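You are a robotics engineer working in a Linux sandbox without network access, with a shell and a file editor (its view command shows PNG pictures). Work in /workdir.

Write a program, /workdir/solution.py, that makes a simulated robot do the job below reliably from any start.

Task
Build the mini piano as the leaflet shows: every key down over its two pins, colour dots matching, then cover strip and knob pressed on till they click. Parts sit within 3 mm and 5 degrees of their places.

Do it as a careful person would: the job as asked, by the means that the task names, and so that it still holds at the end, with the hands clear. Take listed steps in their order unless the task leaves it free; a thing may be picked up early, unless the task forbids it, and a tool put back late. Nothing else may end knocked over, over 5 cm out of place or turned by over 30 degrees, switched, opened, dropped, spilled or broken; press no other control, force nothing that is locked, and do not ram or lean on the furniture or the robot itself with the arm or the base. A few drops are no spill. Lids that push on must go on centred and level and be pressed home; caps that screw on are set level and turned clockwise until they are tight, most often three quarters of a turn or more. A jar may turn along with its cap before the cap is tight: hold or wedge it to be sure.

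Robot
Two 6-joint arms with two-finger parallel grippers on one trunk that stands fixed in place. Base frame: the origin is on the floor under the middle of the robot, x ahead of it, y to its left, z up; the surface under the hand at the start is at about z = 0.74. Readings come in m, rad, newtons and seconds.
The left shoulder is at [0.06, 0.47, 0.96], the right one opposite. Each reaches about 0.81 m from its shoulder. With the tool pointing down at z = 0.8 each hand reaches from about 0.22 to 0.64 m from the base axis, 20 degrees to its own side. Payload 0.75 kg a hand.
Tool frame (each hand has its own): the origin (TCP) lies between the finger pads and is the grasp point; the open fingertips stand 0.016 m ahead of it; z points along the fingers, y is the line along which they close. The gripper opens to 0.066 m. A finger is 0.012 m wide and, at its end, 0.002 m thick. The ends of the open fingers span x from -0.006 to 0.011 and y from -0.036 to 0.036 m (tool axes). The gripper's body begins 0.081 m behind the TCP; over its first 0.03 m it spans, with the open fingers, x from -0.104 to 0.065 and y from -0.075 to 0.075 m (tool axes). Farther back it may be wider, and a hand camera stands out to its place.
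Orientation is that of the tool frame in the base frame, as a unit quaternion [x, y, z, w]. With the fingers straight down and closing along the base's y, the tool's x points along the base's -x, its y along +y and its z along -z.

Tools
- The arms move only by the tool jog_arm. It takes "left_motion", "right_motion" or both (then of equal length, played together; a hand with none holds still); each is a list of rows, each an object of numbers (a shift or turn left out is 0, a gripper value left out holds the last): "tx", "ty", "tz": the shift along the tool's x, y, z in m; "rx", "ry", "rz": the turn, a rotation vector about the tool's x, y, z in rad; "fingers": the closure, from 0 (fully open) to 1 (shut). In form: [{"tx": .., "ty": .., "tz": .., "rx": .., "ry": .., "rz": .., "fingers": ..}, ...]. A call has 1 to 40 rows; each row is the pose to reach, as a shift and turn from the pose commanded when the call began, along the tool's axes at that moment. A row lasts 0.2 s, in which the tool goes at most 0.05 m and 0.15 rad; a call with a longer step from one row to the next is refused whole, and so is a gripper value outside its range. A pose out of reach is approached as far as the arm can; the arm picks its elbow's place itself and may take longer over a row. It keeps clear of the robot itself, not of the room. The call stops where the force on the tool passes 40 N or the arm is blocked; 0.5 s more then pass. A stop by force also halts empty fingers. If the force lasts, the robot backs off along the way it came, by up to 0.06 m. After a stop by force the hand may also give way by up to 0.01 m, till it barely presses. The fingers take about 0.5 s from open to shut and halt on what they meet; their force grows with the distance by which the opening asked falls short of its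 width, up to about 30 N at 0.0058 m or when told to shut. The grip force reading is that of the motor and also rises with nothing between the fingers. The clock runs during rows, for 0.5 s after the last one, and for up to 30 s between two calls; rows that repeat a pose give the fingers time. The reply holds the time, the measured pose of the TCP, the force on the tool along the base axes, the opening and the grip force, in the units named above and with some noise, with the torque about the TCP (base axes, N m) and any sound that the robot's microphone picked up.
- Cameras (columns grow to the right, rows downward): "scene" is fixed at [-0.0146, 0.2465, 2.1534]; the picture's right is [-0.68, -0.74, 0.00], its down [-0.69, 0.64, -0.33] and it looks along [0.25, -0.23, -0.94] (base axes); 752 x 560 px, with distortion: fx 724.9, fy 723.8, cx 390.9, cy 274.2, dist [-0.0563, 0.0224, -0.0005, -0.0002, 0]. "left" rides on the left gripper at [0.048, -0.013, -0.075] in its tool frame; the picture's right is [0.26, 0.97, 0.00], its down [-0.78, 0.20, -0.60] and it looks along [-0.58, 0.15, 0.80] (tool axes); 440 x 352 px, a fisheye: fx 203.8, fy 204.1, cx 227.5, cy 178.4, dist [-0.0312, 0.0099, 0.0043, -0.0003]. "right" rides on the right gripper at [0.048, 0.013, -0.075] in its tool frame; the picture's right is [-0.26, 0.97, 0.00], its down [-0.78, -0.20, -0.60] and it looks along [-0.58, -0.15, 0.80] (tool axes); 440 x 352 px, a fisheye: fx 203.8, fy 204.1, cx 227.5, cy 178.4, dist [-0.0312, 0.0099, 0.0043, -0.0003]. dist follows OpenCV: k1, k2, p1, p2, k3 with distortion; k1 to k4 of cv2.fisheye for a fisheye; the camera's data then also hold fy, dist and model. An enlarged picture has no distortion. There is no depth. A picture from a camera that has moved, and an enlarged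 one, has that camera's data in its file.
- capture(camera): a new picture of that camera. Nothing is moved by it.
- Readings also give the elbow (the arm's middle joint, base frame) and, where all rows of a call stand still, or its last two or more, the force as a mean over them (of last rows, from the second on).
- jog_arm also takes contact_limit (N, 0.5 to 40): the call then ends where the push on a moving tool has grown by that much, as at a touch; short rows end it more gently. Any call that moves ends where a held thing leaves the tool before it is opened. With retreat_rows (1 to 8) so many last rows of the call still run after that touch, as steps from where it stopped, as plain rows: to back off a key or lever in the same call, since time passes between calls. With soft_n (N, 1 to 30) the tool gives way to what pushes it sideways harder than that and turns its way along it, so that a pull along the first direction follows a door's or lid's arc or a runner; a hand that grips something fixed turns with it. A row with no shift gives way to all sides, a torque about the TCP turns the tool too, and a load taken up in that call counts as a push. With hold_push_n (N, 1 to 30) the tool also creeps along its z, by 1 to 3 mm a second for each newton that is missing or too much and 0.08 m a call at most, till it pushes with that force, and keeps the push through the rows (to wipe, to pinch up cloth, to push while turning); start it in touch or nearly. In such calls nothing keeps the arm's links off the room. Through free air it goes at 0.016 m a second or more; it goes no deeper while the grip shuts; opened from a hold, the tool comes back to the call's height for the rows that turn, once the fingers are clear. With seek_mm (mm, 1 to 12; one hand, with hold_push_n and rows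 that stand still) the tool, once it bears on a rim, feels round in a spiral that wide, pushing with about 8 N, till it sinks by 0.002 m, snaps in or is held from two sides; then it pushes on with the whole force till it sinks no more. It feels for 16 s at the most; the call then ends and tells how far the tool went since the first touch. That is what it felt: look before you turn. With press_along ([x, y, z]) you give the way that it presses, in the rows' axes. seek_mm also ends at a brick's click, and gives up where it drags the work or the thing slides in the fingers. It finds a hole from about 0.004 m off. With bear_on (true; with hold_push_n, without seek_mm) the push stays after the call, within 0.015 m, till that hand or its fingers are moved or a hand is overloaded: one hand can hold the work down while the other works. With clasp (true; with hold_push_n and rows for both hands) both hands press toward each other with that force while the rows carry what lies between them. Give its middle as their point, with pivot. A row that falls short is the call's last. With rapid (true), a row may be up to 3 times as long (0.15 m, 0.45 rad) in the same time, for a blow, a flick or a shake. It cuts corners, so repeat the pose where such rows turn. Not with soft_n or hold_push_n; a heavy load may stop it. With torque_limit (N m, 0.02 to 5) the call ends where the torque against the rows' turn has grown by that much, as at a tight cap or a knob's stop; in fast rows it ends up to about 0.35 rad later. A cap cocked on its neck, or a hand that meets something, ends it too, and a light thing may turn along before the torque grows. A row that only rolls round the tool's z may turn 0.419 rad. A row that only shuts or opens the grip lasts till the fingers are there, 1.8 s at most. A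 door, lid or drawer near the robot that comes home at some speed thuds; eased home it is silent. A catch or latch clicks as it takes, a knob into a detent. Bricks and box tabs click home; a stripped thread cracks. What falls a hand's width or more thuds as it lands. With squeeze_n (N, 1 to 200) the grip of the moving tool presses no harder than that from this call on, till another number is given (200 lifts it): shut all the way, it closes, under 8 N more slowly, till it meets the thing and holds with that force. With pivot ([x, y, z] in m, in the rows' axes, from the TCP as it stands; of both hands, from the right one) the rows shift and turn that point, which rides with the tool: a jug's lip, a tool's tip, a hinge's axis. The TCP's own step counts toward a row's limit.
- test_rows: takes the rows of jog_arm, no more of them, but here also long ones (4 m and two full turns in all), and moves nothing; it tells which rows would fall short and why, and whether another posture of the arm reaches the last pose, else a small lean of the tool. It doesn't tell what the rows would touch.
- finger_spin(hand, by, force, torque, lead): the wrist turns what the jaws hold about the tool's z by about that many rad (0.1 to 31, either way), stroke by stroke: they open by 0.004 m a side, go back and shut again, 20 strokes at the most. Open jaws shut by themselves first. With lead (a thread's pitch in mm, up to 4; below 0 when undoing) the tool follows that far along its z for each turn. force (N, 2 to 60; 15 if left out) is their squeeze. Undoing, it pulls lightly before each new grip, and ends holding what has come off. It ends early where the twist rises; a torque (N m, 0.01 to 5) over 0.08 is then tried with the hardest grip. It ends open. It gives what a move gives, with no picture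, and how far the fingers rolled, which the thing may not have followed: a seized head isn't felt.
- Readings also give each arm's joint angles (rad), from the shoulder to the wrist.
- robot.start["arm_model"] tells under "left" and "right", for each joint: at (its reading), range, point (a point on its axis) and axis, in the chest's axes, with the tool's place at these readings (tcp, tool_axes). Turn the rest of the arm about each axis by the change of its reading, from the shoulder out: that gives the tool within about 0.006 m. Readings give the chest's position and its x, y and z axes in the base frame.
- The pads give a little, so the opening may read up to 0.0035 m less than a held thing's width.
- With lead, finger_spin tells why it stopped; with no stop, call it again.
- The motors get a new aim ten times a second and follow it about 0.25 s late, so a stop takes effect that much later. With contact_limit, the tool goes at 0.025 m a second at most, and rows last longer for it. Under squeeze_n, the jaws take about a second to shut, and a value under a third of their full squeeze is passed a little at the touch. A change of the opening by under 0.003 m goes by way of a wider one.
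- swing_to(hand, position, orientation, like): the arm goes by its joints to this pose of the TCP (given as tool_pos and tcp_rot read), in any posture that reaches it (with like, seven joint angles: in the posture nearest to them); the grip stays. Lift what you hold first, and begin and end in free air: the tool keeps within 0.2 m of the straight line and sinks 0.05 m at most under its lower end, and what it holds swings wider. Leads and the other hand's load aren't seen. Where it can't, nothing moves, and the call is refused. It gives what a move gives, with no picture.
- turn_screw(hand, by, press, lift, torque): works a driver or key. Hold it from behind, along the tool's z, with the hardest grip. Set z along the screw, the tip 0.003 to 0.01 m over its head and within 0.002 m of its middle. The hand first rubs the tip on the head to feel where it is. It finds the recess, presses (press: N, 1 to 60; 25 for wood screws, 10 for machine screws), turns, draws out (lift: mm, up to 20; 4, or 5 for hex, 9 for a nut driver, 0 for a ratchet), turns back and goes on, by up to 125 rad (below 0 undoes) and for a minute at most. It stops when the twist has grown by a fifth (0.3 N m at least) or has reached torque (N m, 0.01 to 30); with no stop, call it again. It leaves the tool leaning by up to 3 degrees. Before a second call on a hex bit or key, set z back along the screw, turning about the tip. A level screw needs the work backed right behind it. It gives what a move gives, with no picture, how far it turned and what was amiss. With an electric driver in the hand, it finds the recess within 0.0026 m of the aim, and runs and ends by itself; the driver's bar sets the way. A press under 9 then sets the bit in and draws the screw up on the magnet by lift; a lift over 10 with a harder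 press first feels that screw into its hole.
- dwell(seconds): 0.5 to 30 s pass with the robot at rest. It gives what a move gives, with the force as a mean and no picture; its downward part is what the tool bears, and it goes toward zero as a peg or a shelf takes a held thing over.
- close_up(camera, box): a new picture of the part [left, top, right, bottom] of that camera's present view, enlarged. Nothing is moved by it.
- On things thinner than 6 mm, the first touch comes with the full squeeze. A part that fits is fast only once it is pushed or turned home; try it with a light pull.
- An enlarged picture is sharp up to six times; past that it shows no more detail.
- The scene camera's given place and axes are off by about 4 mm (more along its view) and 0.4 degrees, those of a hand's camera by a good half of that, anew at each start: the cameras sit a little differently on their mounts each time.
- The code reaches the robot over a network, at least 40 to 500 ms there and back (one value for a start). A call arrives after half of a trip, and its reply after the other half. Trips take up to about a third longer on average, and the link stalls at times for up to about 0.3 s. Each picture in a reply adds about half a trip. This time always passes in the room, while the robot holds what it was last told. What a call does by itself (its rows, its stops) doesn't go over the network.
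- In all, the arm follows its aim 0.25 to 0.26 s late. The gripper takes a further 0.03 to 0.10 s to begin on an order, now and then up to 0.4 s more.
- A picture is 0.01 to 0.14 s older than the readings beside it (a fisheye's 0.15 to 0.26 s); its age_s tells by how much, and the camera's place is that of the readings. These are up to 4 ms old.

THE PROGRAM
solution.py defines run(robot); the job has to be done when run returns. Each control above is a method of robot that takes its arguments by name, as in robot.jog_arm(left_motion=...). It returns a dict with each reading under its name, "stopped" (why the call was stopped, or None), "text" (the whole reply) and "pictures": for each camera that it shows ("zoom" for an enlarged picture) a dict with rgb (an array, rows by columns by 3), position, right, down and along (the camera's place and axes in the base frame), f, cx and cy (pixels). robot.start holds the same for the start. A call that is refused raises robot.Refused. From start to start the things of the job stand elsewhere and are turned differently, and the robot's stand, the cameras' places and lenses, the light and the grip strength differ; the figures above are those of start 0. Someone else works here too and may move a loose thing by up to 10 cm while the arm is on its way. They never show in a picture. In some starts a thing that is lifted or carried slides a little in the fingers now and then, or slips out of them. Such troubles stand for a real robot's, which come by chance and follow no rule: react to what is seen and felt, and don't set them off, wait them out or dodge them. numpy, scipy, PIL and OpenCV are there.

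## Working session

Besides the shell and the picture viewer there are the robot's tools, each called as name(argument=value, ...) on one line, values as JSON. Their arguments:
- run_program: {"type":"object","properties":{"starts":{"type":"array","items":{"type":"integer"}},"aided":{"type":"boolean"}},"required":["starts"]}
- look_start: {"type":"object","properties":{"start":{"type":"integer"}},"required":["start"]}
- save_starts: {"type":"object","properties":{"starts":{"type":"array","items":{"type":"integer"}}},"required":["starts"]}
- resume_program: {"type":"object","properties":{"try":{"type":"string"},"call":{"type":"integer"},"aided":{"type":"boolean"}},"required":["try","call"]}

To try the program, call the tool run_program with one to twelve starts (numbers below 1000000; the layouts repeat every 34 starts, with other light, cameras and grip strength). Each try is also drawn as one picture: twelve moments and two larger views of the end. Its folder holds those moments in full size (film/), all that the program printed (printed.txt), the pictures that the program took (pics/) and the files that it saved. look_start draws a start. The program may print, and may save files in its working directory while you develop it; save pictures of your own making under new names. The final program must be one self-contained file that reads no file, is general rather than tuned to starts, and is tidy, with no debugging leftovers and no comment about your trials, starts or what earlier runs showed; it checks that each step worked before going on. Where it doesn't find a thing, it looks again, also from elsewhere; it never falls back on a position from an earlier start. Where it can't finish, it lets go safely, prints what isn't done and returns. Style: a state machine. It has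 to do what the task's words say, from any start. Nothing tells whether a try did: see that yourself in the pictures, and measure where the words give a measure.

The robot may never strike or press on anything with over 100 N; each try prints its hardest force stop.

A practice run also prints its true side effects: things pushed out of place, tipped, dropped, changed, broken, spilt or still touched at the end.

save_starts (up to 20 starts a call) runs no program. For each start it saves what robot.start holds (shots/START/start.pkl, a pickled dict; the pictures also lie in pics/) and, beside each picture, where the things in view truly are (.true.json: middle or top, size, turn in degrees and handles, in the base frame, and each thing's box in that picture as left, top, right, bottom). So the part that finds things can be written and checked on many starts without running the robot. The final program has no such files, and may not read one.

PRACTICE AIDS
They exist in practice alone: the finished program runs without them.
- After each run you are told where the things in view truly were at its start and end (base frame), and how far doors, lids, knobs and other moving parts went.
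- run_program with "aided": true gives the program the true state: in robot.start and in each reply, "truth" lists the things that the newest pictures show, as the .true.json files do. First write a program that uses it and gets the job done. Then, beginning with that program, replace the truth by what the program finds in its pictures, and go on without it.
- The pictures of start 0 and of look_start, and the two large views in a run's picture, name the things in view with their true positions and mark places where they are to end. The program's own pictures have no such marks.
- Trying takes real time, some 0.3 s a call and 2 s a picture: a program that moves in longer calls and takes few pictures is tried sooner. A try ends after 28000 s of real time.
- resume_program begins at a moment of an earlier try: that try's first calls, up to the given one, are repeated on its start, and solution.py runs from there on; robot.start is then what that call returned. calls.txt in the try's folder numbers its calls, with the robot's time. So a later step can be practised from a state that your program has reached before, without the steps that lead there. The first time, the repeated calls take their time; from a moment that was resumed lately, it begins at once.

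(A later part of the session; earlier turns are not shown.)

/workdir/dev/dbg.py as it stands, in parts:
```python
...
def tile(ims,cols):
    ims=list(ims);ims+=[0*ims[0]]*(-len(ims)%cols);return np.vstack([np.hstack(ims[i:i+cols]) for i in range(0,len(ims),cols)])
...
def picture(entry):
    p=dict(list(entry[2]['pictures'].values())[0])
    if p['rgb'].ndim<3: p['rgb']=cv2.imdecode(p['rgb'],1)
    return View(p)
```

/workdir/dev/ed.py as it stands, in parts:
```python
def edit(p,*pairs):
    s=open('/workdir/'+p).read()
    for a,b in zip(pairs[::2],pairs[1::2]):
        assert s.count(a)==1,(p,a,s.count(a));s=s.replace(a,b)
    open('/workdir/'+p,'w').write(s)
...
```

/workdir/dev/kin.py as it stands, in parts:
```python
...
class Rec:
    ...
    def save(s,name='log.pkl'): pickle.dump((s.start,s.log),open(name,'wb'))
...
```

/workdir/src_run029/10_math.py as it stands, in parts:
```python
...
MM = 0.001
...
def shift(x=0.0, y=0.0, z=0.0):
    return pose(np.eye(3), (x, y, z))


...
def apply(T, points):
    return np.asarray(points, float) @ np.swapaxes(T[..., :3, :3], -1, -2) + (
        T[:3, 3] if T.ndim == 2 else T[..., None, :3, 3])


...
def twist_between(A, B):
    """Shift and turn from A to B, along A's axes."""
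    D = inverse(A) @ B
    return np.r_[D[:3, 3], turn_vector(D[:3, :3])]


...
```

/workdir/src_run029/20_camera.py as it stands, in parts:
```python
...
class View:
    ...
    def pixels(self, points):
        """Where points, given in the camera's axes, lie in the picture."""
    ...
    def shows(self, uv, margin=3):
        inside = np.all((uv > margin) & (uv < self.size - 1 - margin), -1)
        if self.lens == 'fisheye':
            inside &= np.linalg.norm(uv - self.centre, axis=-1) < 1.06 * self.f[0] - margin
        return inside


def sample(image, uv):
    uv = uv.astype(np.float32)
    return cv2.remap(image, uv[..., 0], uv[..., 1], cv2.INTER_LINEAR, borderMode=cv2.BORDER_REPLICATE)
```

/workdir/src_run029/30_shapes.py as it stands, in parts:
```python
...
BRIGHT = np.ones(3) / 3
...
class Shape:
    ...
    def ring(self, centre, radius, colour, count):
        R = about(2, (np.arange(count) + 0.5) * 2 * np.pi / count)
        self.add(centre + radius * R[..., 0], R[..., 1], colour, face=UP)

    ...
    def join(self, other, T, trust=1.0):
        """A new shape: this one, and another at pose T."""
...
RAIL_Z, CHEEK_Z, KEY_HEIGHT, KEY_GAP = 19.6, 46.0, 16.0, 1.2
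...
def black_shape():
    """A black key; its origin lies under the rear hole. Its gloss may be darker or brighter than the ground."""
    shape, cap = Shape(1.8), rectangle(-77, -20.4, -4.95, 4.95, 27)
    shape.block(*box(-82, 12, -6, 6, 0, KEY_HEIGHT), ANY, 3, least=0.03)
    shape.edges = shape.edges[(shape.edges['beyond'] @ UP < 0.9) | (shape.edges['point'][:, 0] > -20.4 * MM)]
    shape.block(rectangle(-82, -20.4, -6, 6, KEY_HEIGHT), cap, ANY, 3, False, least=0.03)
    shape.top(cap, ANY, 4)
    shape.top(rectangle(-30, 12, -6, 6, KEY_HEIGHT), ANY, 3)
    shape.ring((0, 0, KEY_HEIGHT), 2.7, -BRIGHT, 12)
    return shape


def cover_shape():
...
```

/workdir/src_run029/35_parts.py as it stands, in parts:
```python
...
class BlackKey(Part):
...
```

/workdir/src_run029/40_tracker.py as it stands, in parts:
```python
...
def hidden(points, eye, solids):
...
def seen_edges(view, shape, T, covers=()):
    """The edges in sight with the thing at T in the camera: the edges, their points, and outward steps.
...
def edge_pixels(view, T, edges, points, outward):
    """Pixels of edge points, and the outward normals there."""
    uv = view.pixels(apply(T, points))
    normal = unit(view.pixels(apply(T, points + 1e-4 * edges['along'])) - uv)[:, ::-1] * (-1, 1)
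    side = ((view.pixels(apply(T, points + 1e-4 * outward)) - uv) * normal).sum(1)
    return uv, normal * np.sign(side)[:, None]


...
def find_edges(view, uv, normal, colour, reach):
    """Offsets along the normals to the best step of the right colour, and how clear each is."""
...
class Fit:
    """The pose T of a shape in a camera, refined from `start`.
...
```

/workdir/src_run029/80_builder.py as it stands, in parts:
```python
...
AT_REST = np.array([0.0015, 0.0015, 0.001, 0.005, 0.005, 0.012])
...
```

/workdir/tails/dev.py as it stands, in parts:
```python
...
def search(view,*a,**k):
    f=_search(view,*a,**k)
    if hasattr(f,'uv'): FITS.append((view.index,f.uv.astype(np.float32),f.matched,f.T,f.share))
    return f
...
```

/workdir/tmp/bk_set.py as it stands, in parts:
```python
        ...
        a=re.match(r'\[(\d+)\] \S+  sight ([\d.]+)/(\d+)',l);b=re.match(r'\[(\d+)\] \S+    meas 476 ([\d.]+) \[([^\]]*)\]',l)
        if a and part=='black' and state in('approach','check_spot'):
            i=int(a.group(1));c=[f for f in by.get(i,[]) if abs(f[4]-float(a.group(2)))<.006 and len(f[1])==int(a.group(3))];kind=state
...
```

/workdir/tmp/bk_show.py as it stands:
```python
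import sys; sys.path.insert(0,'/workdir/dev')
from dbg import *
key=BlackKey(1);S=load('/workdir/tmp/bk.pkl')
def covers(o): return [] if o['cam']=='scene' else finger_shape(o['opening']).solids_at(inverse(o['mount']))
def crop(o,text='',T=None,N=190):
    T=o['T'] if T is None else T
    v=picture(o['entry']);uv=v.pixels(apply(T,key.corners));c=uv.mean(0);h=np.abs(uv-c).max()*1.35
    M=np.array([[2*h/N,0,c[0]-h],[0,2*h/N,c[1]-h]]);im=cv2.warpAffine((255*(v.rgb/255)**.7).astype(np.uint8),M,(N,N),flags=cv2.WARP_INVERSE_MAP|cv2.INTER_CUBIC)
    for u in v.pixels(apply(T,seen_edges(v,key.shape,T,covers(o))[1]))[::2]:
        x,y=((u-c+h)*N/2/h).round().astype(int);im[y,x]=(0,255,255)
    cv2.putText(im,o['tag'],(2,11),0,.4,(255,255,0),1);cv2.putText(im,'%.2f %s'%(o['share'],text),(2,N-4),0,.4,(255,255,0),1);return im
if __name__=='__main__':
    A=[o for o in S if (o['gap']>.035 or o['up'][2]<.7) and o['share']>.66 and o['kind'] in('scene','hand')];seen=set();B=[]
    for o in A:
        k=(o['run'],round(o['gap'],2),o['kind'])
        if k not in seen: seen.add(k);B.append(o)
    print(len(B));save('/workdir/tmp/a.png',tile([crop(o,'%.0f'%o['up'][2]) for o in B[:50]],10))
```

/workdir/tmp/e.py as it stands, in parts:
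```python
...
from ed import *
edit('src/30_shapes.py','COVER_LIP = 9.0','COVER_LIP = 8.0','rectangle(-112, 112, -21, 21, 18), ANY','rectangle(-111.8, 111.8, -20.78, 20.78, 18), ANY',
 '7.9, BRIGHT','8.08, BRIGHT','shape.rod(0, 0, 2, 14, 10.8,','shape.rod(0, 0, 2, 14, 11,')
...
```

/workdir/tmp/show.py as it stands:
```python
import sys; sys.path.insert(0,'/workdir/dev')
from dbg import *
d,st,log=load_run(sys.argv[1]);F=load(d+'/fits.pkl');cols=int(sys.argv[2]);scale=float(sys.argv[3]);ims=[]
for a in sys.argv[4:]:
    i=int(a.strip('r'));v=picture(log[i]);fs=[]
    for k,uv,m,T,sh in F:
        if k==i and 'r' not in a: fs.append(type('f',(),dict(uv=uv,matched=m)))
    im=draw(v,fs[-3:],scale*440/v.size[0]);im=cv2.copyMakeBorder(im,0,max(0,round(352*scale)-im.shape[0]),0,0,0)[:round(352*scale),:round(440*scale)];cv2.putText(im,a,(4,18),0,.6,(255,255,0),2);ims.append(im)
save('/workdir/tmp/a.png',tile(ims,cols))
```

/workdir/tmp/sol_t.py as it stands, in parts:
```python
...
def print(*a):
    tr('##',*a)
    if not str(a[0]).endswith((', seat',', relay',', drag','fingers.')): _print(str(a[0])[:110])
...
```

View /workdir/tmp/a.png

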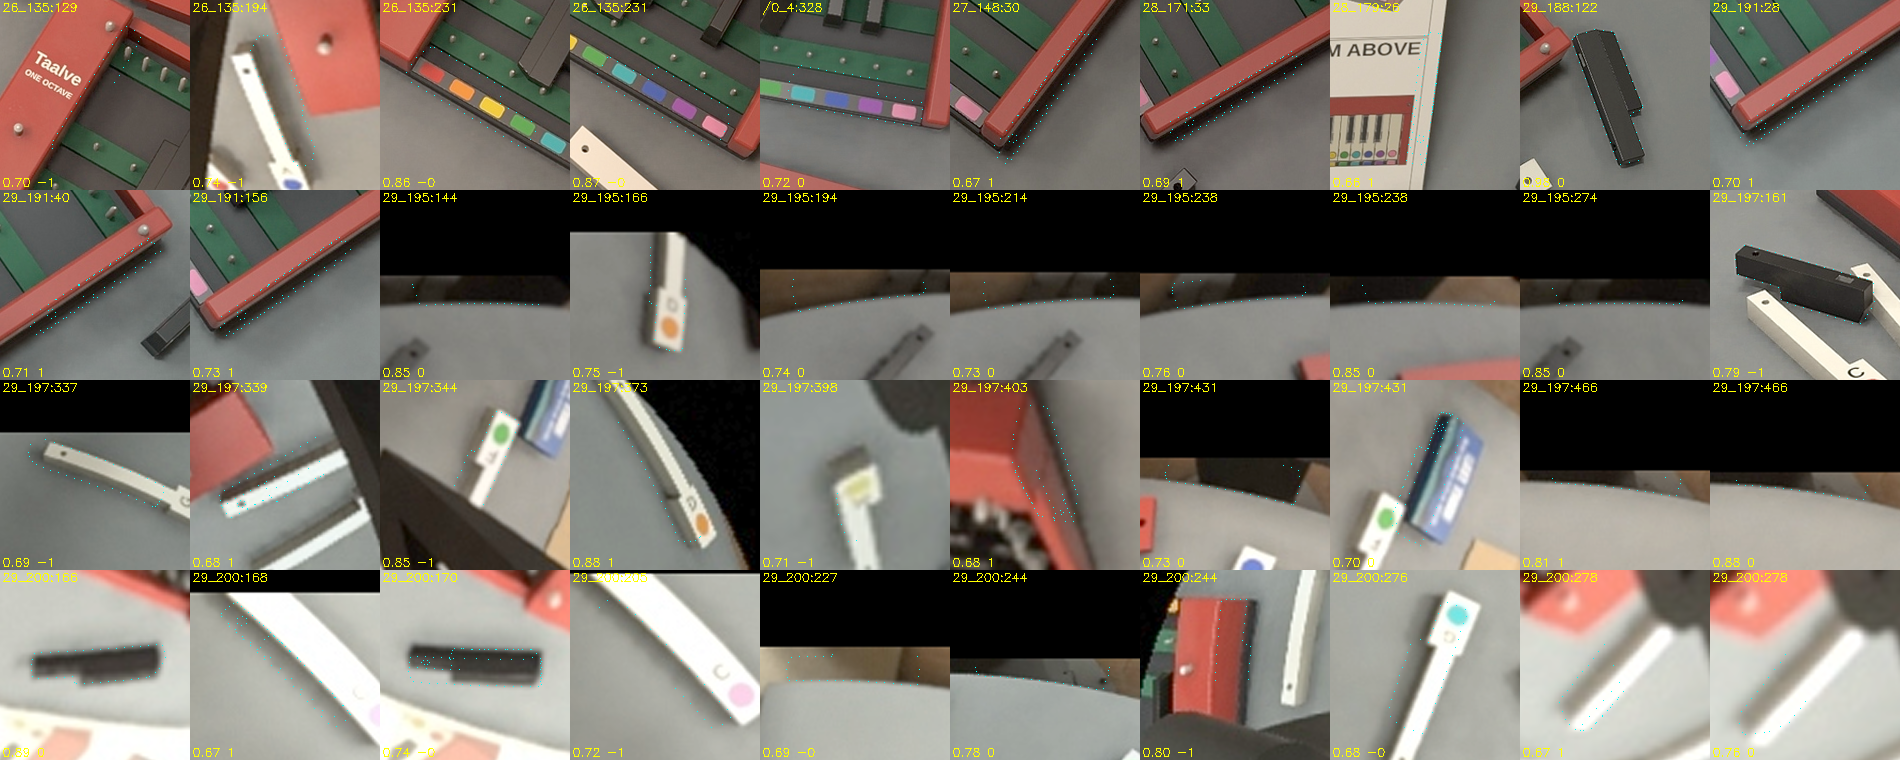

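```bash
cd /workdir; cat src/20_camera.py; cat > tmp/bk_feat.py <<'EOF'
from bk_show import *
def feats(o,T=None):
    T=o['T'] if T is None else T
    v=picture(o['entry']);cv=covers(o);seen=seen_edges(v,key.shape,T,cv);e=seen[0]
    uv,n=edge_pixels(v,T,*seen);off,cl=find_edges(v,uv,n,e['colour'],2);ok=(abs(off)<1)&(cl>.2)
    cross=abs(e['along'][:,0])<.9;hole=e['colour'].any(1);cross&=~hole
    full=len(seen_edges(v,key.shape,T)[0])
    f=dict(all=ok.mean(),cross=ok[cross].mean() if cross.any() else 0,hole=ok[hole].mean() if hole.any() else np.nan,ch=ok[cross|hole].mean() if (cross|hole).any() else 0)
    f['shown']=v.shows(v.pixels(apply(T,key.corners))).mean()
    hull=cv2.convexHull(v.pixels(apply(T,key.shape.edges['point'])).astype(np.float32))
    m=np.zeros(v.size[::-1],np.uint8);cv2.fillConvexPoly(m,hull.round().astype(np.int32),1)
    px=v.f[0]/np.linalg.norm(apply(T,key.middle))*MM
    dist=cv2.distanceTransform(1-m,cv2.DIST_L2,3);ring=(dist>2+2*px)&(dist<3+5*px)
    y,x=np.nonzero(ring);g=v.shows(np.c_[x,y]);L=np.log(v.smooth[y[g],x[g]]+8.);med=np.median(L,0);c=L-med;li=c.mean(1);ti=np.linalg.norm(c-li[:,None],axis=1)
    f['round']=np.mean((li<.25)&(ti<.12))
    ins=apply(T,np.c_[np.linspace(-78,8,30),np.zeros(30),np.full(30,10)]*MM);ins=ins[~hidden(ins,np.zeros(3),cv)]
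    c=np.log(sample(v.smooth,v.pixels(ins)[None])[0]+8)-med;li=c.mean(1);ti=np.linalg.norm(c-li[:,None],axis=1)
    f['light']=np.median(li);f['tint']=np.median(ti)
    return f
if __name__=='__main__':
    for o in S: o['f']=feats(o)
    pickle.dump(S,open('/workdir/tmp/bk.pkl','wb'))
    np.set_printoptions(precision=2)
    for name,sel in [('true '+k,[o for o in S if o['kind']==k and o['gap']<.03 and o['up'][2]>.7 and o['share']>.6]) for k in('scene','hand','approach','check_spot')]+[('false '+k,[o for o in S if o['kind']==k and o['gap']>.035 and o['share']>.5 and '26_' not in o['run']]) for k in('scene','hand','approach')]:
        print(name,len(sel));print('  ',*['%s %s'%(k,np.nanpercentile([o['f'][k] for o in sel],[1,5,50] if name[0]=='t' and k not in('light','tint') else [50,95,99])) for k in sel[0]['f']])
EOF
cd tmp; OMP_NUM_THREADS=1 python3 bk_feat.py 2>&1 | grep -v Warn
```

```text
# ---------------------------------------------------------------- pictures

class View:
    """A picture with its lens; `T` is the camera's pose as the robot gives it."""

    def __init__(self, picture):
        self.picture, self.rgb = picture, np.asarray(picture['rgb'])
        self.size = np.array(self.rgb.shape[1::-1])
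        self.f = np.array([picture['f'], picture.get('fy', picture['f'])])
        self.centre = np.array([picture['cx'], picture['cy']]) - 0.5
        self.lens, self.dist = picture.get('model'), picture.get('dist')
        U, _, V = np.linalg.svd(np.c_[picture['right'], picture['down'], picture['along']])
        self.T = pose(U @ V, picture['position'])
        self.smooth = cv2.GaussianBlur(self.rgb.astype(np.float32), (0, 0), 0.7)
        blurred = cv2.GaussianBlur(self.smooth, (0, 0), 1.3)
        self.evened = blurred / (blurred.max(2, keepdims=True) / 2 + 40)

    def pixels(self, points):
        """Where points, given in the camera's axes, lie in the picture."""
        xy, z, k = points[..., :2], points[..., 2:], self.dist
        if self.lens == 'fisheye':
            r = np.linalg.norm(xy, axis=-1, keepdims=True) + 1e-12
            angle = np.arctan2(r, z)
            return self.centre + self.f * xy / r * angle * np.polyval([*k[3::-1], 1], angle ** 2)
        xy = xy / np.maximum(z, 1e-4)
        if self.dist is not None:
            r2 = (xy ** 2).sum(-1, keepdims=True)
            p = np.array([k[3], k[2]])
            xy = xy * (np.polyval([k[4], k[1], k[0], 1], r2) + 2 * (xy @ p)[..., None]) + p * r2
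        return self.centre + self.f * xy

    def shows(self, uv, margin=3):
        inside = np.all((uv > margin) & (uv < self.size - 1 - margin), -1)
        if self.lens == 'fisheye':
            inside &= np.linalg.norm(uv - self.centre, axis=-1) < 1.06 * self.f[0] - margin
        return inside


def sample(image, uv):
    uv = uv.astype(np.float32)
    return cv2.remap(image, uv[..., 0], uv[..., 1], cv2.INTER_LINEAR, borderMode=cv2.BORDER_REPLICATE)
Traceback (most recent call last):
  File "/workdir/tmp/bk_feat.py", line 21, in <module>
    for o in S: o['f']=feats(o)
                       ~~~~~^^^
  File "/workdir/tmp/bk_feat.py", line 17, in feats
    c=np.log(sample(v.smooth,v.pixels(ins)[None])[0]+8)-med;li=c.mean(1);ti=np.linalg.norm(c-li[:,None],axis=1)
             ~~~~~~^^^^^^^^^^^^^^^^^^^^^^^^^^^^^^
  File "/workdir/dev/lib.py", line 162, in sample
    return cv2.remap(image, uv[..., 0], uv[..., 1], cv2.INTER_LINEAR, borderMode=cv2.BORDER_REPLICATE)
           ~~~~~~~~~^^^^^^^^^^^^^^^^^^^^^^^^^^^^^^^^^^^^^^^^^^^^^^^^^^^^^^^^^^^^^^^^^^^^^^^^^^^^^^^^^^
cv2.error: OpenCV(4.12.0) /io/opencv/modules/imgproc/src/imgwarp.cpp:1703: error: (-215:Assertion failed) !_map1.empty() in function 'remap'
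```

```bash
cd /workdir/tmp; sed -i 's/;ins=ins\[~hidden(ins,np.zeros(3),cv)\]//' bk_feat.py; OMP_NUM_THREADS=1 python3 bk_feat.py 2>&1 | grep -v Warn
```

```text
true scene 186
   all [0.62 0.76 0.89] cross [0.35 0.54 0.75] hole [0.38 0.75 1.  ] ch [0.32 0.65 0.8 ] shown [0.88 1.   1.  ] round [0.82 0.92 1.  ] light [-1.04 -0.16  0.15] tint [0.07 0.1  0.12]
true hand 15
   all [0.68 0.68 0.87] cross [0.68 0.68 0.91] hole [0.09 0.14 0.25] ch [0.52 0.55 0.72] shown [0.79 0.93 1.  ] round [0.87 0.87 1.  ] light [-1.54 -0.77 -0.57] tint [0.09 0.1  0.1 ]
true approach 379
   all [0.65 0.69 0.82] cross [0.6  0.63 0.84] hole [0.17 0.5  0.92] ch [0.54 0.68 0.85] shown [0.97 1.   1.  ] round [0.6  0.65 0.84] light [-0.58 -0.06  0.07] tint [0.05 0.11 0.13]
true check_spot 120
   all [0.62 0.66 0.8 ] cross [0.48 0.58 0.79] hole [0.03 0.25 0.92] ch [0.42 0.59 0.81] shown [1. 1. 1.] round [0.7  0.73 0.9 ] light [-0.69 -0.06  0.15] tint [0.06 0.13 0.17]
false scene 85
   all [0.56 0.71 0.79] cross [0.25 0.61 0.71] hole [0.17 0.42 0.52] ch [0.27 0.61 0.66] shown [1. 1. 1.] round [0.54 0.91 0.95] light [-0.52  1.09  1.1 ] tint [0.09 0.6  0.64]
false hand 135
   all [0.6  0.85 0.87] cross [0.43 0.75 0.89] hole [0.21 1.   1.  ] ch [0.4  0.75 0.89] shown [1. 1. 1.] round [0.74 1.   1.  ] light [-0.39  0.65  0.8 ] tint [0.09 0.38 0.65]
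false approach 15
   all [0.58 0.85 0.86] cross [0.5 1.  1. ] hole [0. 0. 0.] ch [0.5 1.  1. ] shown [1. 1. 1.] round [0.6  0.93 0.99] light [-0.01  0.82  0.89] tint [0.08 0.29 0.36]
```

```bash
cd /workdir/tmp; cat > bk_t.py <<'EOF'
from bk_show import *
ok=lambda f:f['shown']>.8 and f['round']>.78 and f['light']<-.15 and f['tint']<.2 and f['ch']>.45
A=[o for o in S if o['kind'] in('scene','hand') and o['share']>.58]
tru=[o for o in A if o['gap']<.03 and o['up'][2]>.7];fal=[o for o in A if o['gap']>.035]
a=[o for o in tru if not ok(o['f'])];b=[o for o in fal if ok(o['f'])];print(len(a),len(tru),len(b),len(fal))
t=lambda o:' '.join('%.1f'%o['f'][k] for k in('ch','shown','round','light'))
low=sorted([o for o in S if o['kind']=='approach' and o['gap']<.035 and o['up'][2]>.7 and .3<o['share']<.63],key=lambda o:o['share'])
pad=lambda l:l+[0*l[0]]*(-len(l)%10)
save('/workdir/tmp/a.png',tile(pad([crop(o,t(o)) for o in a[:20]])+pad([crop(o,t(o)) for o in b[:10]])+[crop(o,'c%.2f h%.2f'%(o['f']['cross'],o['f']['hole'])) for o in low[:20]],10))
EOF
python3 bk_t.py
```

```text
16 202 7 138
```

View /workdir/tmp/a.png

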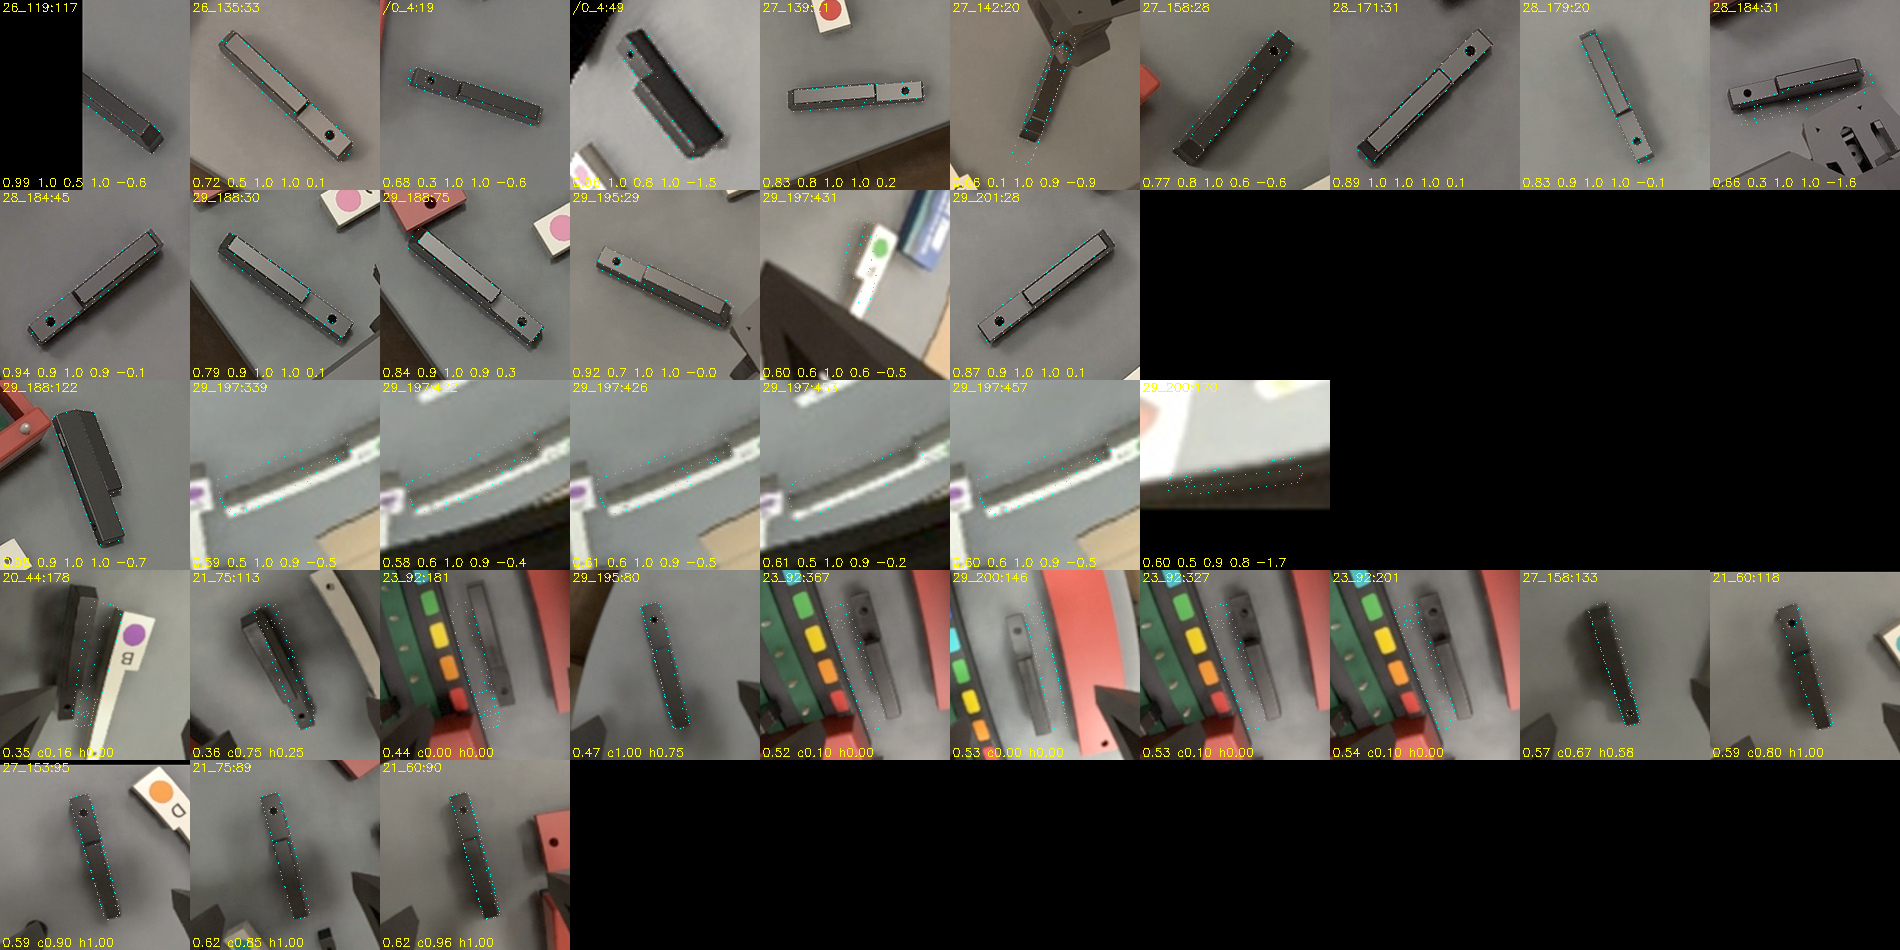

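```bash
cd /workdir; python3 - <<'EOF'
import sys; sys.path.insert(0,'/workdir/dev')
from ed import *
edit('src/30_shapes.py','''    """A black key; its origin lies under the rear hole. Its gloss may be darker or brighter than the ground."""
''','''    """A black key; its origin lies under the rear hole. Its gloss may be darker or brighter than the ground.

    Any long edge can pass for one of its sides, so its ends and its hole count for more in telling it.
    """
''','''    shape.ring((0, 0, KEY_HEIGHT), 2.7, -BRIGHT, 12)
''','''    shape.ring((0, 0, KEY_HEIGHT), 2.7, -BRIGHT, 12)
    shape.edges['trust'] = np.where(np.abs(shape.edges['along'][:, 0]) > 0.99, 0.65, 2.2)
    shape.edges['noise'] *= np.sqrt(shape.edges['trust'])
''')
EOF
python3 build.py tails/dev.py; cd tmp; cat > bk_t2.py <<'EOF'
from bk_feat import *
rng=np.random.default_rng(0);R=[]
A=[o for o in S if o['kind'] in('approach','check_spot') and o['gap']<.035 and o['up'][2]>.7 and o['share']>.3]
for o in [o for k,o in enumerate(A) if o['share']<.68 or k%4==0]:
    v=picture(o['entry']);r=.016*np.array((1,1,.4,0,0,7))*(1.2 if o['share']<.55 else 1)
    T=o['T'] if o['share']<.55 else o['T']@shift(*rng.uniform(-.008,.008,2))
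    f=search(v,key.shape,T,r,AT_REST+r/2,covers(o));d=np.linalg.norm(apply(f.T-o['T'],key.middle))*1e3;R.append(f.share)
    if f.share<.64 or d>2.5 or o['share']<.55: print(o['tag'],'%.2f -> %.2f moved %.1f'%(o['share'],f.share,d))
print(len(R),np.percentile(R,[2,10,50])*100)
for o in S:
    if o['kind'] in('scene','hand') or o['gap']>.035:
        o['new']=Fit(picture(o['entry']),key.shape,o['T'],[1e-4]*6,covers(o),reaches=(2,)).share
pickle.dump(S,open('/workdir/tmp/bk.pkl','wb'))
for k in('scene','hand','approach'):
    print(k,'true',sorted(round(100*o['new']) for o in S if 'new' in o and o['kind']==k and o['gap']<.03 and o['up'][2]>.7 and o['share']>.6)[:16])
    print(k,'false',sorted(round(100*o['new']) for o in S if o['kind']==k and o['gap']>.035)[-30:])
EOF
OMP_NUM_THREADS=1 python3 bk_t2.py 2>&1 | grep -v Warn
```

```text
20_44:178 0.35 -> 0.81 moved 19.8
20_58:165 0.72 -> 0.71 moved 4.9
21_75:113 0.36 -> 0.45 moved 1.3
23_87:72 0.76 -> 0.78 moved 4.0
23_90:152 0.80 -> 0.81 moved 4.8
23_92:181 0.44 -> 0.80 moved 20.6
23_92:201 0.54 -> 0.71 moved 15.8
23_92:327 0.53 -> 0.64 moved 16.2
23_92:367 0.52 -> 0.75 moved 16.3
27_158:133 0.57 -> 0.63 moved 0.5
28_175:115 0.69 -> 0.65 moved 3.9
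28_184:226 0.83 -> 0.71 moved 2.7
29_195:80 0.47 -> 0.63 moved 0.4
29_200:146 0.53 -> 0.67 moved 13.8
150 [64.4 70.9 81.4]
scene true [37, 38, 57, 63, 66, 67, 69, 69, 72, 73, 76, 77, 77, 77, 78, 78]
scene false [57, 58, 58, 58, 58, 58, 58, 59, 59, 59, 59, 60, 60, 60, 61, 61, 61, 61, 62, 64, 64, 65, 68, 70, 71, 71, 71, 71, 74, 95]
hand true [63, 65, 66, 67, 71, 74, 74, 77, 82, 84, 85, 89, 91, 96, 96]
hand false [63, 63, 63, 64, 64, 64, 65, 65, 66, 67, 67, 67, 68, 68, 69, 69, 69, 69, 69, 70, 70, 72, 75, 75, 76, 76, 77, 83, 85, 87]
approach true []
approach false [21, 25, 31, 36, 38, 39, 40, 41, 42, 45, 45, 47, 51, 53, 53, 55, 55, 56, 57, 57, 58, 59, 72, 76, 83, 83, 84]
```

```bash
cd /workdir/tmp; cat > bk_t3.py <<'EOF'
from bk_feat import *
for o in S:
    if o['kind'] in('scene','hand') and o['new']>.62 and (o['gap']>.035 or o['up'][2]<.7) and o['f']['round']>.6: print(o['tag'],o['kind'],'%.2f up%.0f gap%.0f'%(o['new'],o['up'][2],o['gap']*1e3),*['%s %.2f'%(k,o['f'][k]) for k in('ch','shown','round','light','tint')])
rng=np.random.default_rng(0);old=BlackKey(1).shape;old.edges['trust']=1;old.edges['noise']=1.8
D=[]
for o in [o for o in S if o['kind']=='approach' and o['gap']<.035 and o['up'][2]>.7 and o['share']>.6][::3]:
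    v=picture(o['entry']);r=.016*np.array((1,1,.4,0,0,7));T=o['T']@shift(*rng.uniform(-.008,.008,2))
    D.append([twist_between(o['T']@shift(*key.middle),search(v,s,T,r,AT_REST+r/2,covers(o)).T@shift(*key.middle))[:3]*1e3 for s in(old,key.shape)])
D=np.abs(D);print(np.percentile(D,[50,95,100],axis=0))
EOF
OMP_NUM_THREADS=1 python3 bk_t3.py 2>&1 | grep -v Warn
```

```text
28_172:68 scene 0.66 up-0 gap6 ch 0.65 shown 1.00 round 1.00 light -1.05 tint 0.06
29_188:122 scene 0.95 up0 gap59 ch 0.92 shown 1.00 round 0.95 light -0.72 tint 0.04
29_195:144 hand 0.65 up0 gap102 ch 0.25 shown 0.38 round 0.89 light -2.02 tint 0.18
29_195:166 hand 0.68 up-1 gap164 ch 0.55 shown 0.50 round 1.00 light 0.67 tint 0.06
29_195:238 hand 0.63 up0 gap130 ch 0.44 shown 0.50 round 0.81 light -2.02 tint 0.19
29_195:238 hand 0.67 up0 gap187 ch 0.33 shown 0.50 round 0.92 light -1.77 tint 0.28
29_195:274 hand 0.67 up0 gap105 ch 0.33 shown 0.50 round 0.91 light -1.95 tint 0.21
29_195:304 hand 0.68 up-1 gap163 ch 0.55 shown 0.50 round 1.00 light 0.66 tint 0.06
29_195:332 hand 0.76 up-1 gap99 ch 0.57 shown 0.62 round 0.91 light -1.98 tint 0.20
29_195:332 hand 0.75 up0 gap102 ch 0.43 shown 0.38 round 0.90 light -1.98 tint 0.20
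29_195:354 hand 0.69 up-1 gap164 ch 0.55 shown 0.50 round 1.00 light 0.65 tint 0.06
29_195:386 hand 0.69 up-1 gap164 ch 0.55 shown 0.50 round 1.00 light 0.65 tint 0.06
29_195:418 hand 0.87 up-1 gap162 ch 0.91 shown 0.50 round 1.00 light 0.66 tint 0.06
29_195:583 hand 0.77 up-1 gap133 ch 0.73 shown 0.50 round 1.00 light 0.65 tint 0.06
29_197:161 scene 0.68 up-1 gap50 ch 0.56 shown 1.00 round 0.76 light -1.42 tint 0.06
29_197:339 hand 0.69 up1 gap92 ch 0.76 shown 1.00 round 0.68 light -0.31 tint 0.05
29_197:373 hand 0.72 up1 gap72 ch 0.50 shown 0.38 round 0.99 light -0.15 tint 0.12
29_197:398 hand 0.85 up-1 gap128 ch 0.83 shown 1.00 round 0.94 light 0.48 tint 0.11
29_197:398 hand 0.63 up1 gap49 ch 0.65 shown 0.88 round 0.91 light 0.40 tint 0.10
29_197:426 hand 0.69 up1 gap92 ch 0.76 shown 1.00 round 0.63 light -0.39 tint 0.06
29_197:428 hand 0.70 up-1 gap205 ch 0.75 shown 0.50 round 0.99 light -0.35 tint 0.64
29_197:455 hand 0.64 up1 gap49 ch 0.65 shown 0.88 round 0.91 light 0.40 tint 0.09
29_197:457 hand 0.66 up1 gap91 ch 0.74 shown 1.00 round 0.71 light -0.32 tint 0.05
29_197:459 hand 0.65 up-1 gap204 ch 0.71 shown 0.62 round 0.97 light -0.43 tint 0.66
29_197:466 hand 0.69 up1 gap150 ch 0.45 shown 0.50 round 0.91 light -1.97 tint 0.15
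29_197:466 hand 0.67 up0 gap158 ch 0.33 shown 0.38 round 0.86 light -1.66 tint 0.16
29_200:166 hand 0.80 up0 gap10 ch 0.67 shown 1.00 round 1.00 light -1.51 tint 0.10
29_200:172 hand 0.87 up0 gap19 ch 0.75 shown 1.00 round 0.85 light -1.21 tint 0.10
29_200:203 hand 0.80 up0 gap10 ch 0.67 shown 1.00 round 1.00 light -1.52 tint 0.09
29_200:231 hand 0.80 up0 gap8 ch 0.67 shown 1.00 round 1.00 light -1.55 tint 0.09
29_200:237 hand 0.87 up0 gap19 ch 0.75 shown 1.00 round 0.89 light -1.24 tint 0.11
29_200:244 hand 0.62 up1 gap171 ch 0.52 shown 1.00 round 0.67 light 0.12 tint 0.14
29_200:244 hand 0.70 up0 gap174 ch 0.84 shown 1.00 round 0.69 light -0.04 tint 0.06
29_200:274 hand 0.64 up-0 gap154 ch 0.56 shown 0.62 round 0.74 light -0.97 tint 0.37
29_200:278 hand 0.83 up1 gap63 ch 0.93 shown 1.00 round 0.73 light -0.49 tint 0.11
29_200:278 hand 0.76 up0 gap70 ch 0.62 shown 1.00 round 0.74 light -0.48 tint 0.10
29_200:278 hand 0.90 up0 gap20 ch 0.83 shown 1.00 round 1.00 light -1.52 tint 0.10
[[[0.1 0.  0.2]
  [0.1 0.  0.2]]

 [[0.9 0.3 2.5]
  [1.  0.3 1.9]]

 [[3.2 0.6 3.8]
  [2.8 1.  3.2]]]
```

```bash
cd /workdir; sed -n 176,200p src/30_shapes.py; bash tmp/seg.sh 029_start193 808 1041 "ERR|frame 0|cal 0|rival|-> [a-z_]*$|unfound" | grep -Ev "meas .* 0\.[0-6]|meas [^1]" | cut -c1-100 | head -64; python3 tmp/show.py 029_start193 4 1.1 824 826 828 842 868 888 907 911
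```

```text
        shape.ring((104 * side, 0, 18), 3.3, -BRIGHT, 14)
    shape.solid(sum(box(-112, 112, -21, 21, COVER_LIP, 18), []))
    shape.solid(sum(box(-94, 94, -21, 21, 0, COVER_LIP), []))
    return shape


def knob_shape():
    shape = Shape(1.0)
    shape.ring((0, 0, 18), 8.08, BRIGHT, 32)
    shape.rod(0, 0, 2, 14, 11, -BRIGHT, 1.5)
    outward, onward, _ = np.moveaxis(about(2, (np.arange(32) + 0.5) * np.pi / 16), -1, 0)
    shape.add(10.8 * outward, -onward, -BRIGHT, face=-UP)
    for z, end in ((0, -1), (17, 1)):
        shape.add(10.8 * outward + z * UP, -end * onward, -BRIGHT, face=outward, beyond=end * UP, least=0.8)
    shape.solid([(10.3 * np.cos(a), 10.3 * np.sin(a), z) for a in np.arange(8) * np.pi / 4 for z in (0, 17)])
    return shape


def fingertip_shape(opening):
    """The fingertips' silhouettes, as the hand's own camera sees them."""
    shape, half = Shape(), opening / 2 / MM
    for side in (1, -1):
        for ends in (((-12, half + 1.9, -20), (-5.2, half, 0)), ((-5.2, half, 0), (5.2, half, 0)),
                     ((5.2, half + 0.8, 0), (9.2, half + 10.2, -20))):
            shape.line(*(np.array(ends) * (1, side, 1))[::-side], -BRIGHT, 1.2)
808 @@ drop knob [-1.4 -6.2 0] w 0.1
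822 meas 144 0.78 [321.1 299]
824 sight 0.39/28 [-1.1 -7.4 -9.2 8.7 0 0] tip [69.4 24.2 -8.9]
824 @@ inspected knob False (array([330.1, 298.4, 750.7]), array([10., -0., 0]))
824 ## knob: left arm, relay
824 -> approach cost 4.6 grip [0 0 10.7] z [-7.2 -0 -7] x 1.0 src [321.1 299] goal [346 278]
826 sight 0.43/21 [-0.6 -7.3 -4.5 3.4 0 0] tip [60.7 9.1 6.3]
826 meas 144 0.77 [504.7 353.7]
826 ## knob: left arm, relay
826 -> approach cost 4.4 grip [0 0 10] z [-6.3 0 -7.8] x -1.0 src [504.7 353.7] goal [508 296]
828 sight 0.50/48 [5.1 11.5 -3.2 -87.2 0.2 0] tip [53.9 -11.8 3.2]
837 meas 144 0.78 [321.1 299]
840 sight 0.39/28 [1.5 -19.9 1 -9.3 0 0] tip [68.4 35.3 -20.3]
840 @@ inspected knob False (array([330.1, 298.4, 750.7]), array([10., -0., 0]))
840 ## knob: left arm, relay
840 -> approach cost 6.1 grip [0 0 10.7] z [-7.2 -0 -7] x 1.0 src [321.1 299] goal [346 296]
842 sight 0.43/21 [0.9 -6.9 -10.7 -7 0 0] tip [58.1 8.5 11.2]
866 meas 144 0.75 [368.7 -318]
866 meas 144 0.79 [368 -327.8]
868 sight 0.71/28 [1 -2.3 1.2 1.7 -0 0] tip [69.2 -23.6 -14]
868 @@ inspected knob False (array([368.5, -318.9, 750.7]), array([10., -0., 0]))
868 ## knob: right arm, relay
868 -> approach cost 10.6 grip [0 -0 8] z [-6.3 -0 7.8] x -1.0 src [368 -327.8] goal [352.4 -340.3]
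871 sight 0.75/48 [-1.2 0.3 -1.1 6.5 -0 -0] tip [61.7 1.9 1]
873 sight 0.52/48 [0.3 -0.2 0.4 1.2 0 0.1] tip [22.8 2.2 -0.2]
875 sight 0.50/32 [0.3 -0.5 0.7 -0.2 0 0] tip [-1.6 1.7 -1]
877 sight 0.50/32 [-0.1 -0.4 0.6 0 0.1 0] tip [-0.1 2.6 -1.4]
880 load 0.48/25 [1.3 -1 0.2 -0.1 -0.1 -0] at [-1.3 1 6.4] w 20.2
882 load 0.28/25 [0 0 0 0 0 0] at [-1.3 1 6.4] w 20.2
888 sight 0.69/48 [-0.6 1 2.5 -16.4 0 -0] tip [55.7 0.6 -6.8]
888 ## knob: right arm, relay
888 -> approach cost 10.4 grip [0 -0 8] z [-6.3 -0 7.8] x -1.0 src [353.4 -337.8] goal [339.6 -327.6
890 sight 0.65/48 [-0.3 -0.4 -0.5 -40.2 -0 -0] tip [59.1 0.5 -0.4]
892 sight 0.62/48 [0.3 -0.7 0.2 -0.2 -0.1 -0] tip [24.4 1.1 -0.8]
894 sight 0.59/32 [0.1 0.1 0.2 -0 0 0] tip [0.9 0.3 -0]
897 load 0.50/28 [0.2 0.6 -0.1 0 -0 -0] at [0.7 -0.6 8] w 20.8
901 load 0.43/28 [-0.1 0.2 -0 0.2 0.1 -0] at [0.8 -0.8 8.1] w 20.7
907 sight 0.67/48 [0.2 -0.7 -1.6 -15 -0.1 0] tip [60.2 0.6 0.2]
907 ## knob: right arm, relay
907 -> approach cost 5.5 grip [0 0 10] z [-6.3 0 -7.8] x -1.0 src [340.1 -323.8] goal [346 -334]
911 sight 0.50/48 [6.4 -2.6 -1.9 -39.7 0 0] tip [54.4 1.7 2.8]
911 meas 144 0.75 [346.9 -327.8]
911 meas 144 0.73 [350.7 -332.3]
934 sight 0.53/19 [0.1 9.5 3.6 -20.9 -0 -0] tip [89.8 -37.3 5.5]
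934 @@ inspected knob False None
956 sight 0.39/28 [0.6 18.4 3.6 -10.7 0 -0] tip [89 -45.3 -14.1]
956 @@ inspected knob False None
980 meas 144 0.89 [497.3 -277.4]
980 meas 144 0.84 [497.7 -271.3]
982 sight 0.52/21 [-1.2 -13.9 -0.5 -0 0 -0] tip [-12.1 39.8 -71.5]
982 @@ inspected knob False (array([497.3, -277.4, 749]), array([0., 0., -10]))
982 ## knob: right arm, relay
982 -> approach cost 12.0 grip [0 -0 8] z [-6.3 -0 7.8] x -1.0 src [497.3 -277.4] goal [528.3 -361.3
984 sight 0.46/24 [-12.3 -6.7 -0 -0 0 0] tip [12.2 8 -60]
1011 meas 144 0.79 [343.7 -257.3]
1013 sight 0.56/16 [-0.1 1.8 -2.2 -3.2 0 -0] tip [64.6 29.3 -22.6]
1013 @@ inspected knob False (array([352.7, -257.3, 750.7]), array([10., -0., 0]))
1025 sight 0.93/15 [0 0.9 -3.7 -10.4 0 -0] tip None
1025 @@ inspected knob False (array([350.3, -254 , 789.5]), array([10 , 0 , -0.6]))
1025 ## knob: right arm, relay
1025 -> approach cost 7.2 grip [0 0 11.4] z [-8.1 -0 -5.8] x 1.0 src [341.3 -253.6] goal [400 -316]
1027 sight 0.64/28 [-1.9 -2.3 3.4 23.9 -0 0] tip [60.4 2.7 -8.4]
1029 sight 0.57/21 [-0.1 -0 1.5 0.3 -0.1 -0] tip [24.2 -0.7 -2.6]
1031 sight 0.48/21 [-0.1 0.3 0.8 0.1 -0.1 -0] tip [-0.8 -0.5 -1.3]
```

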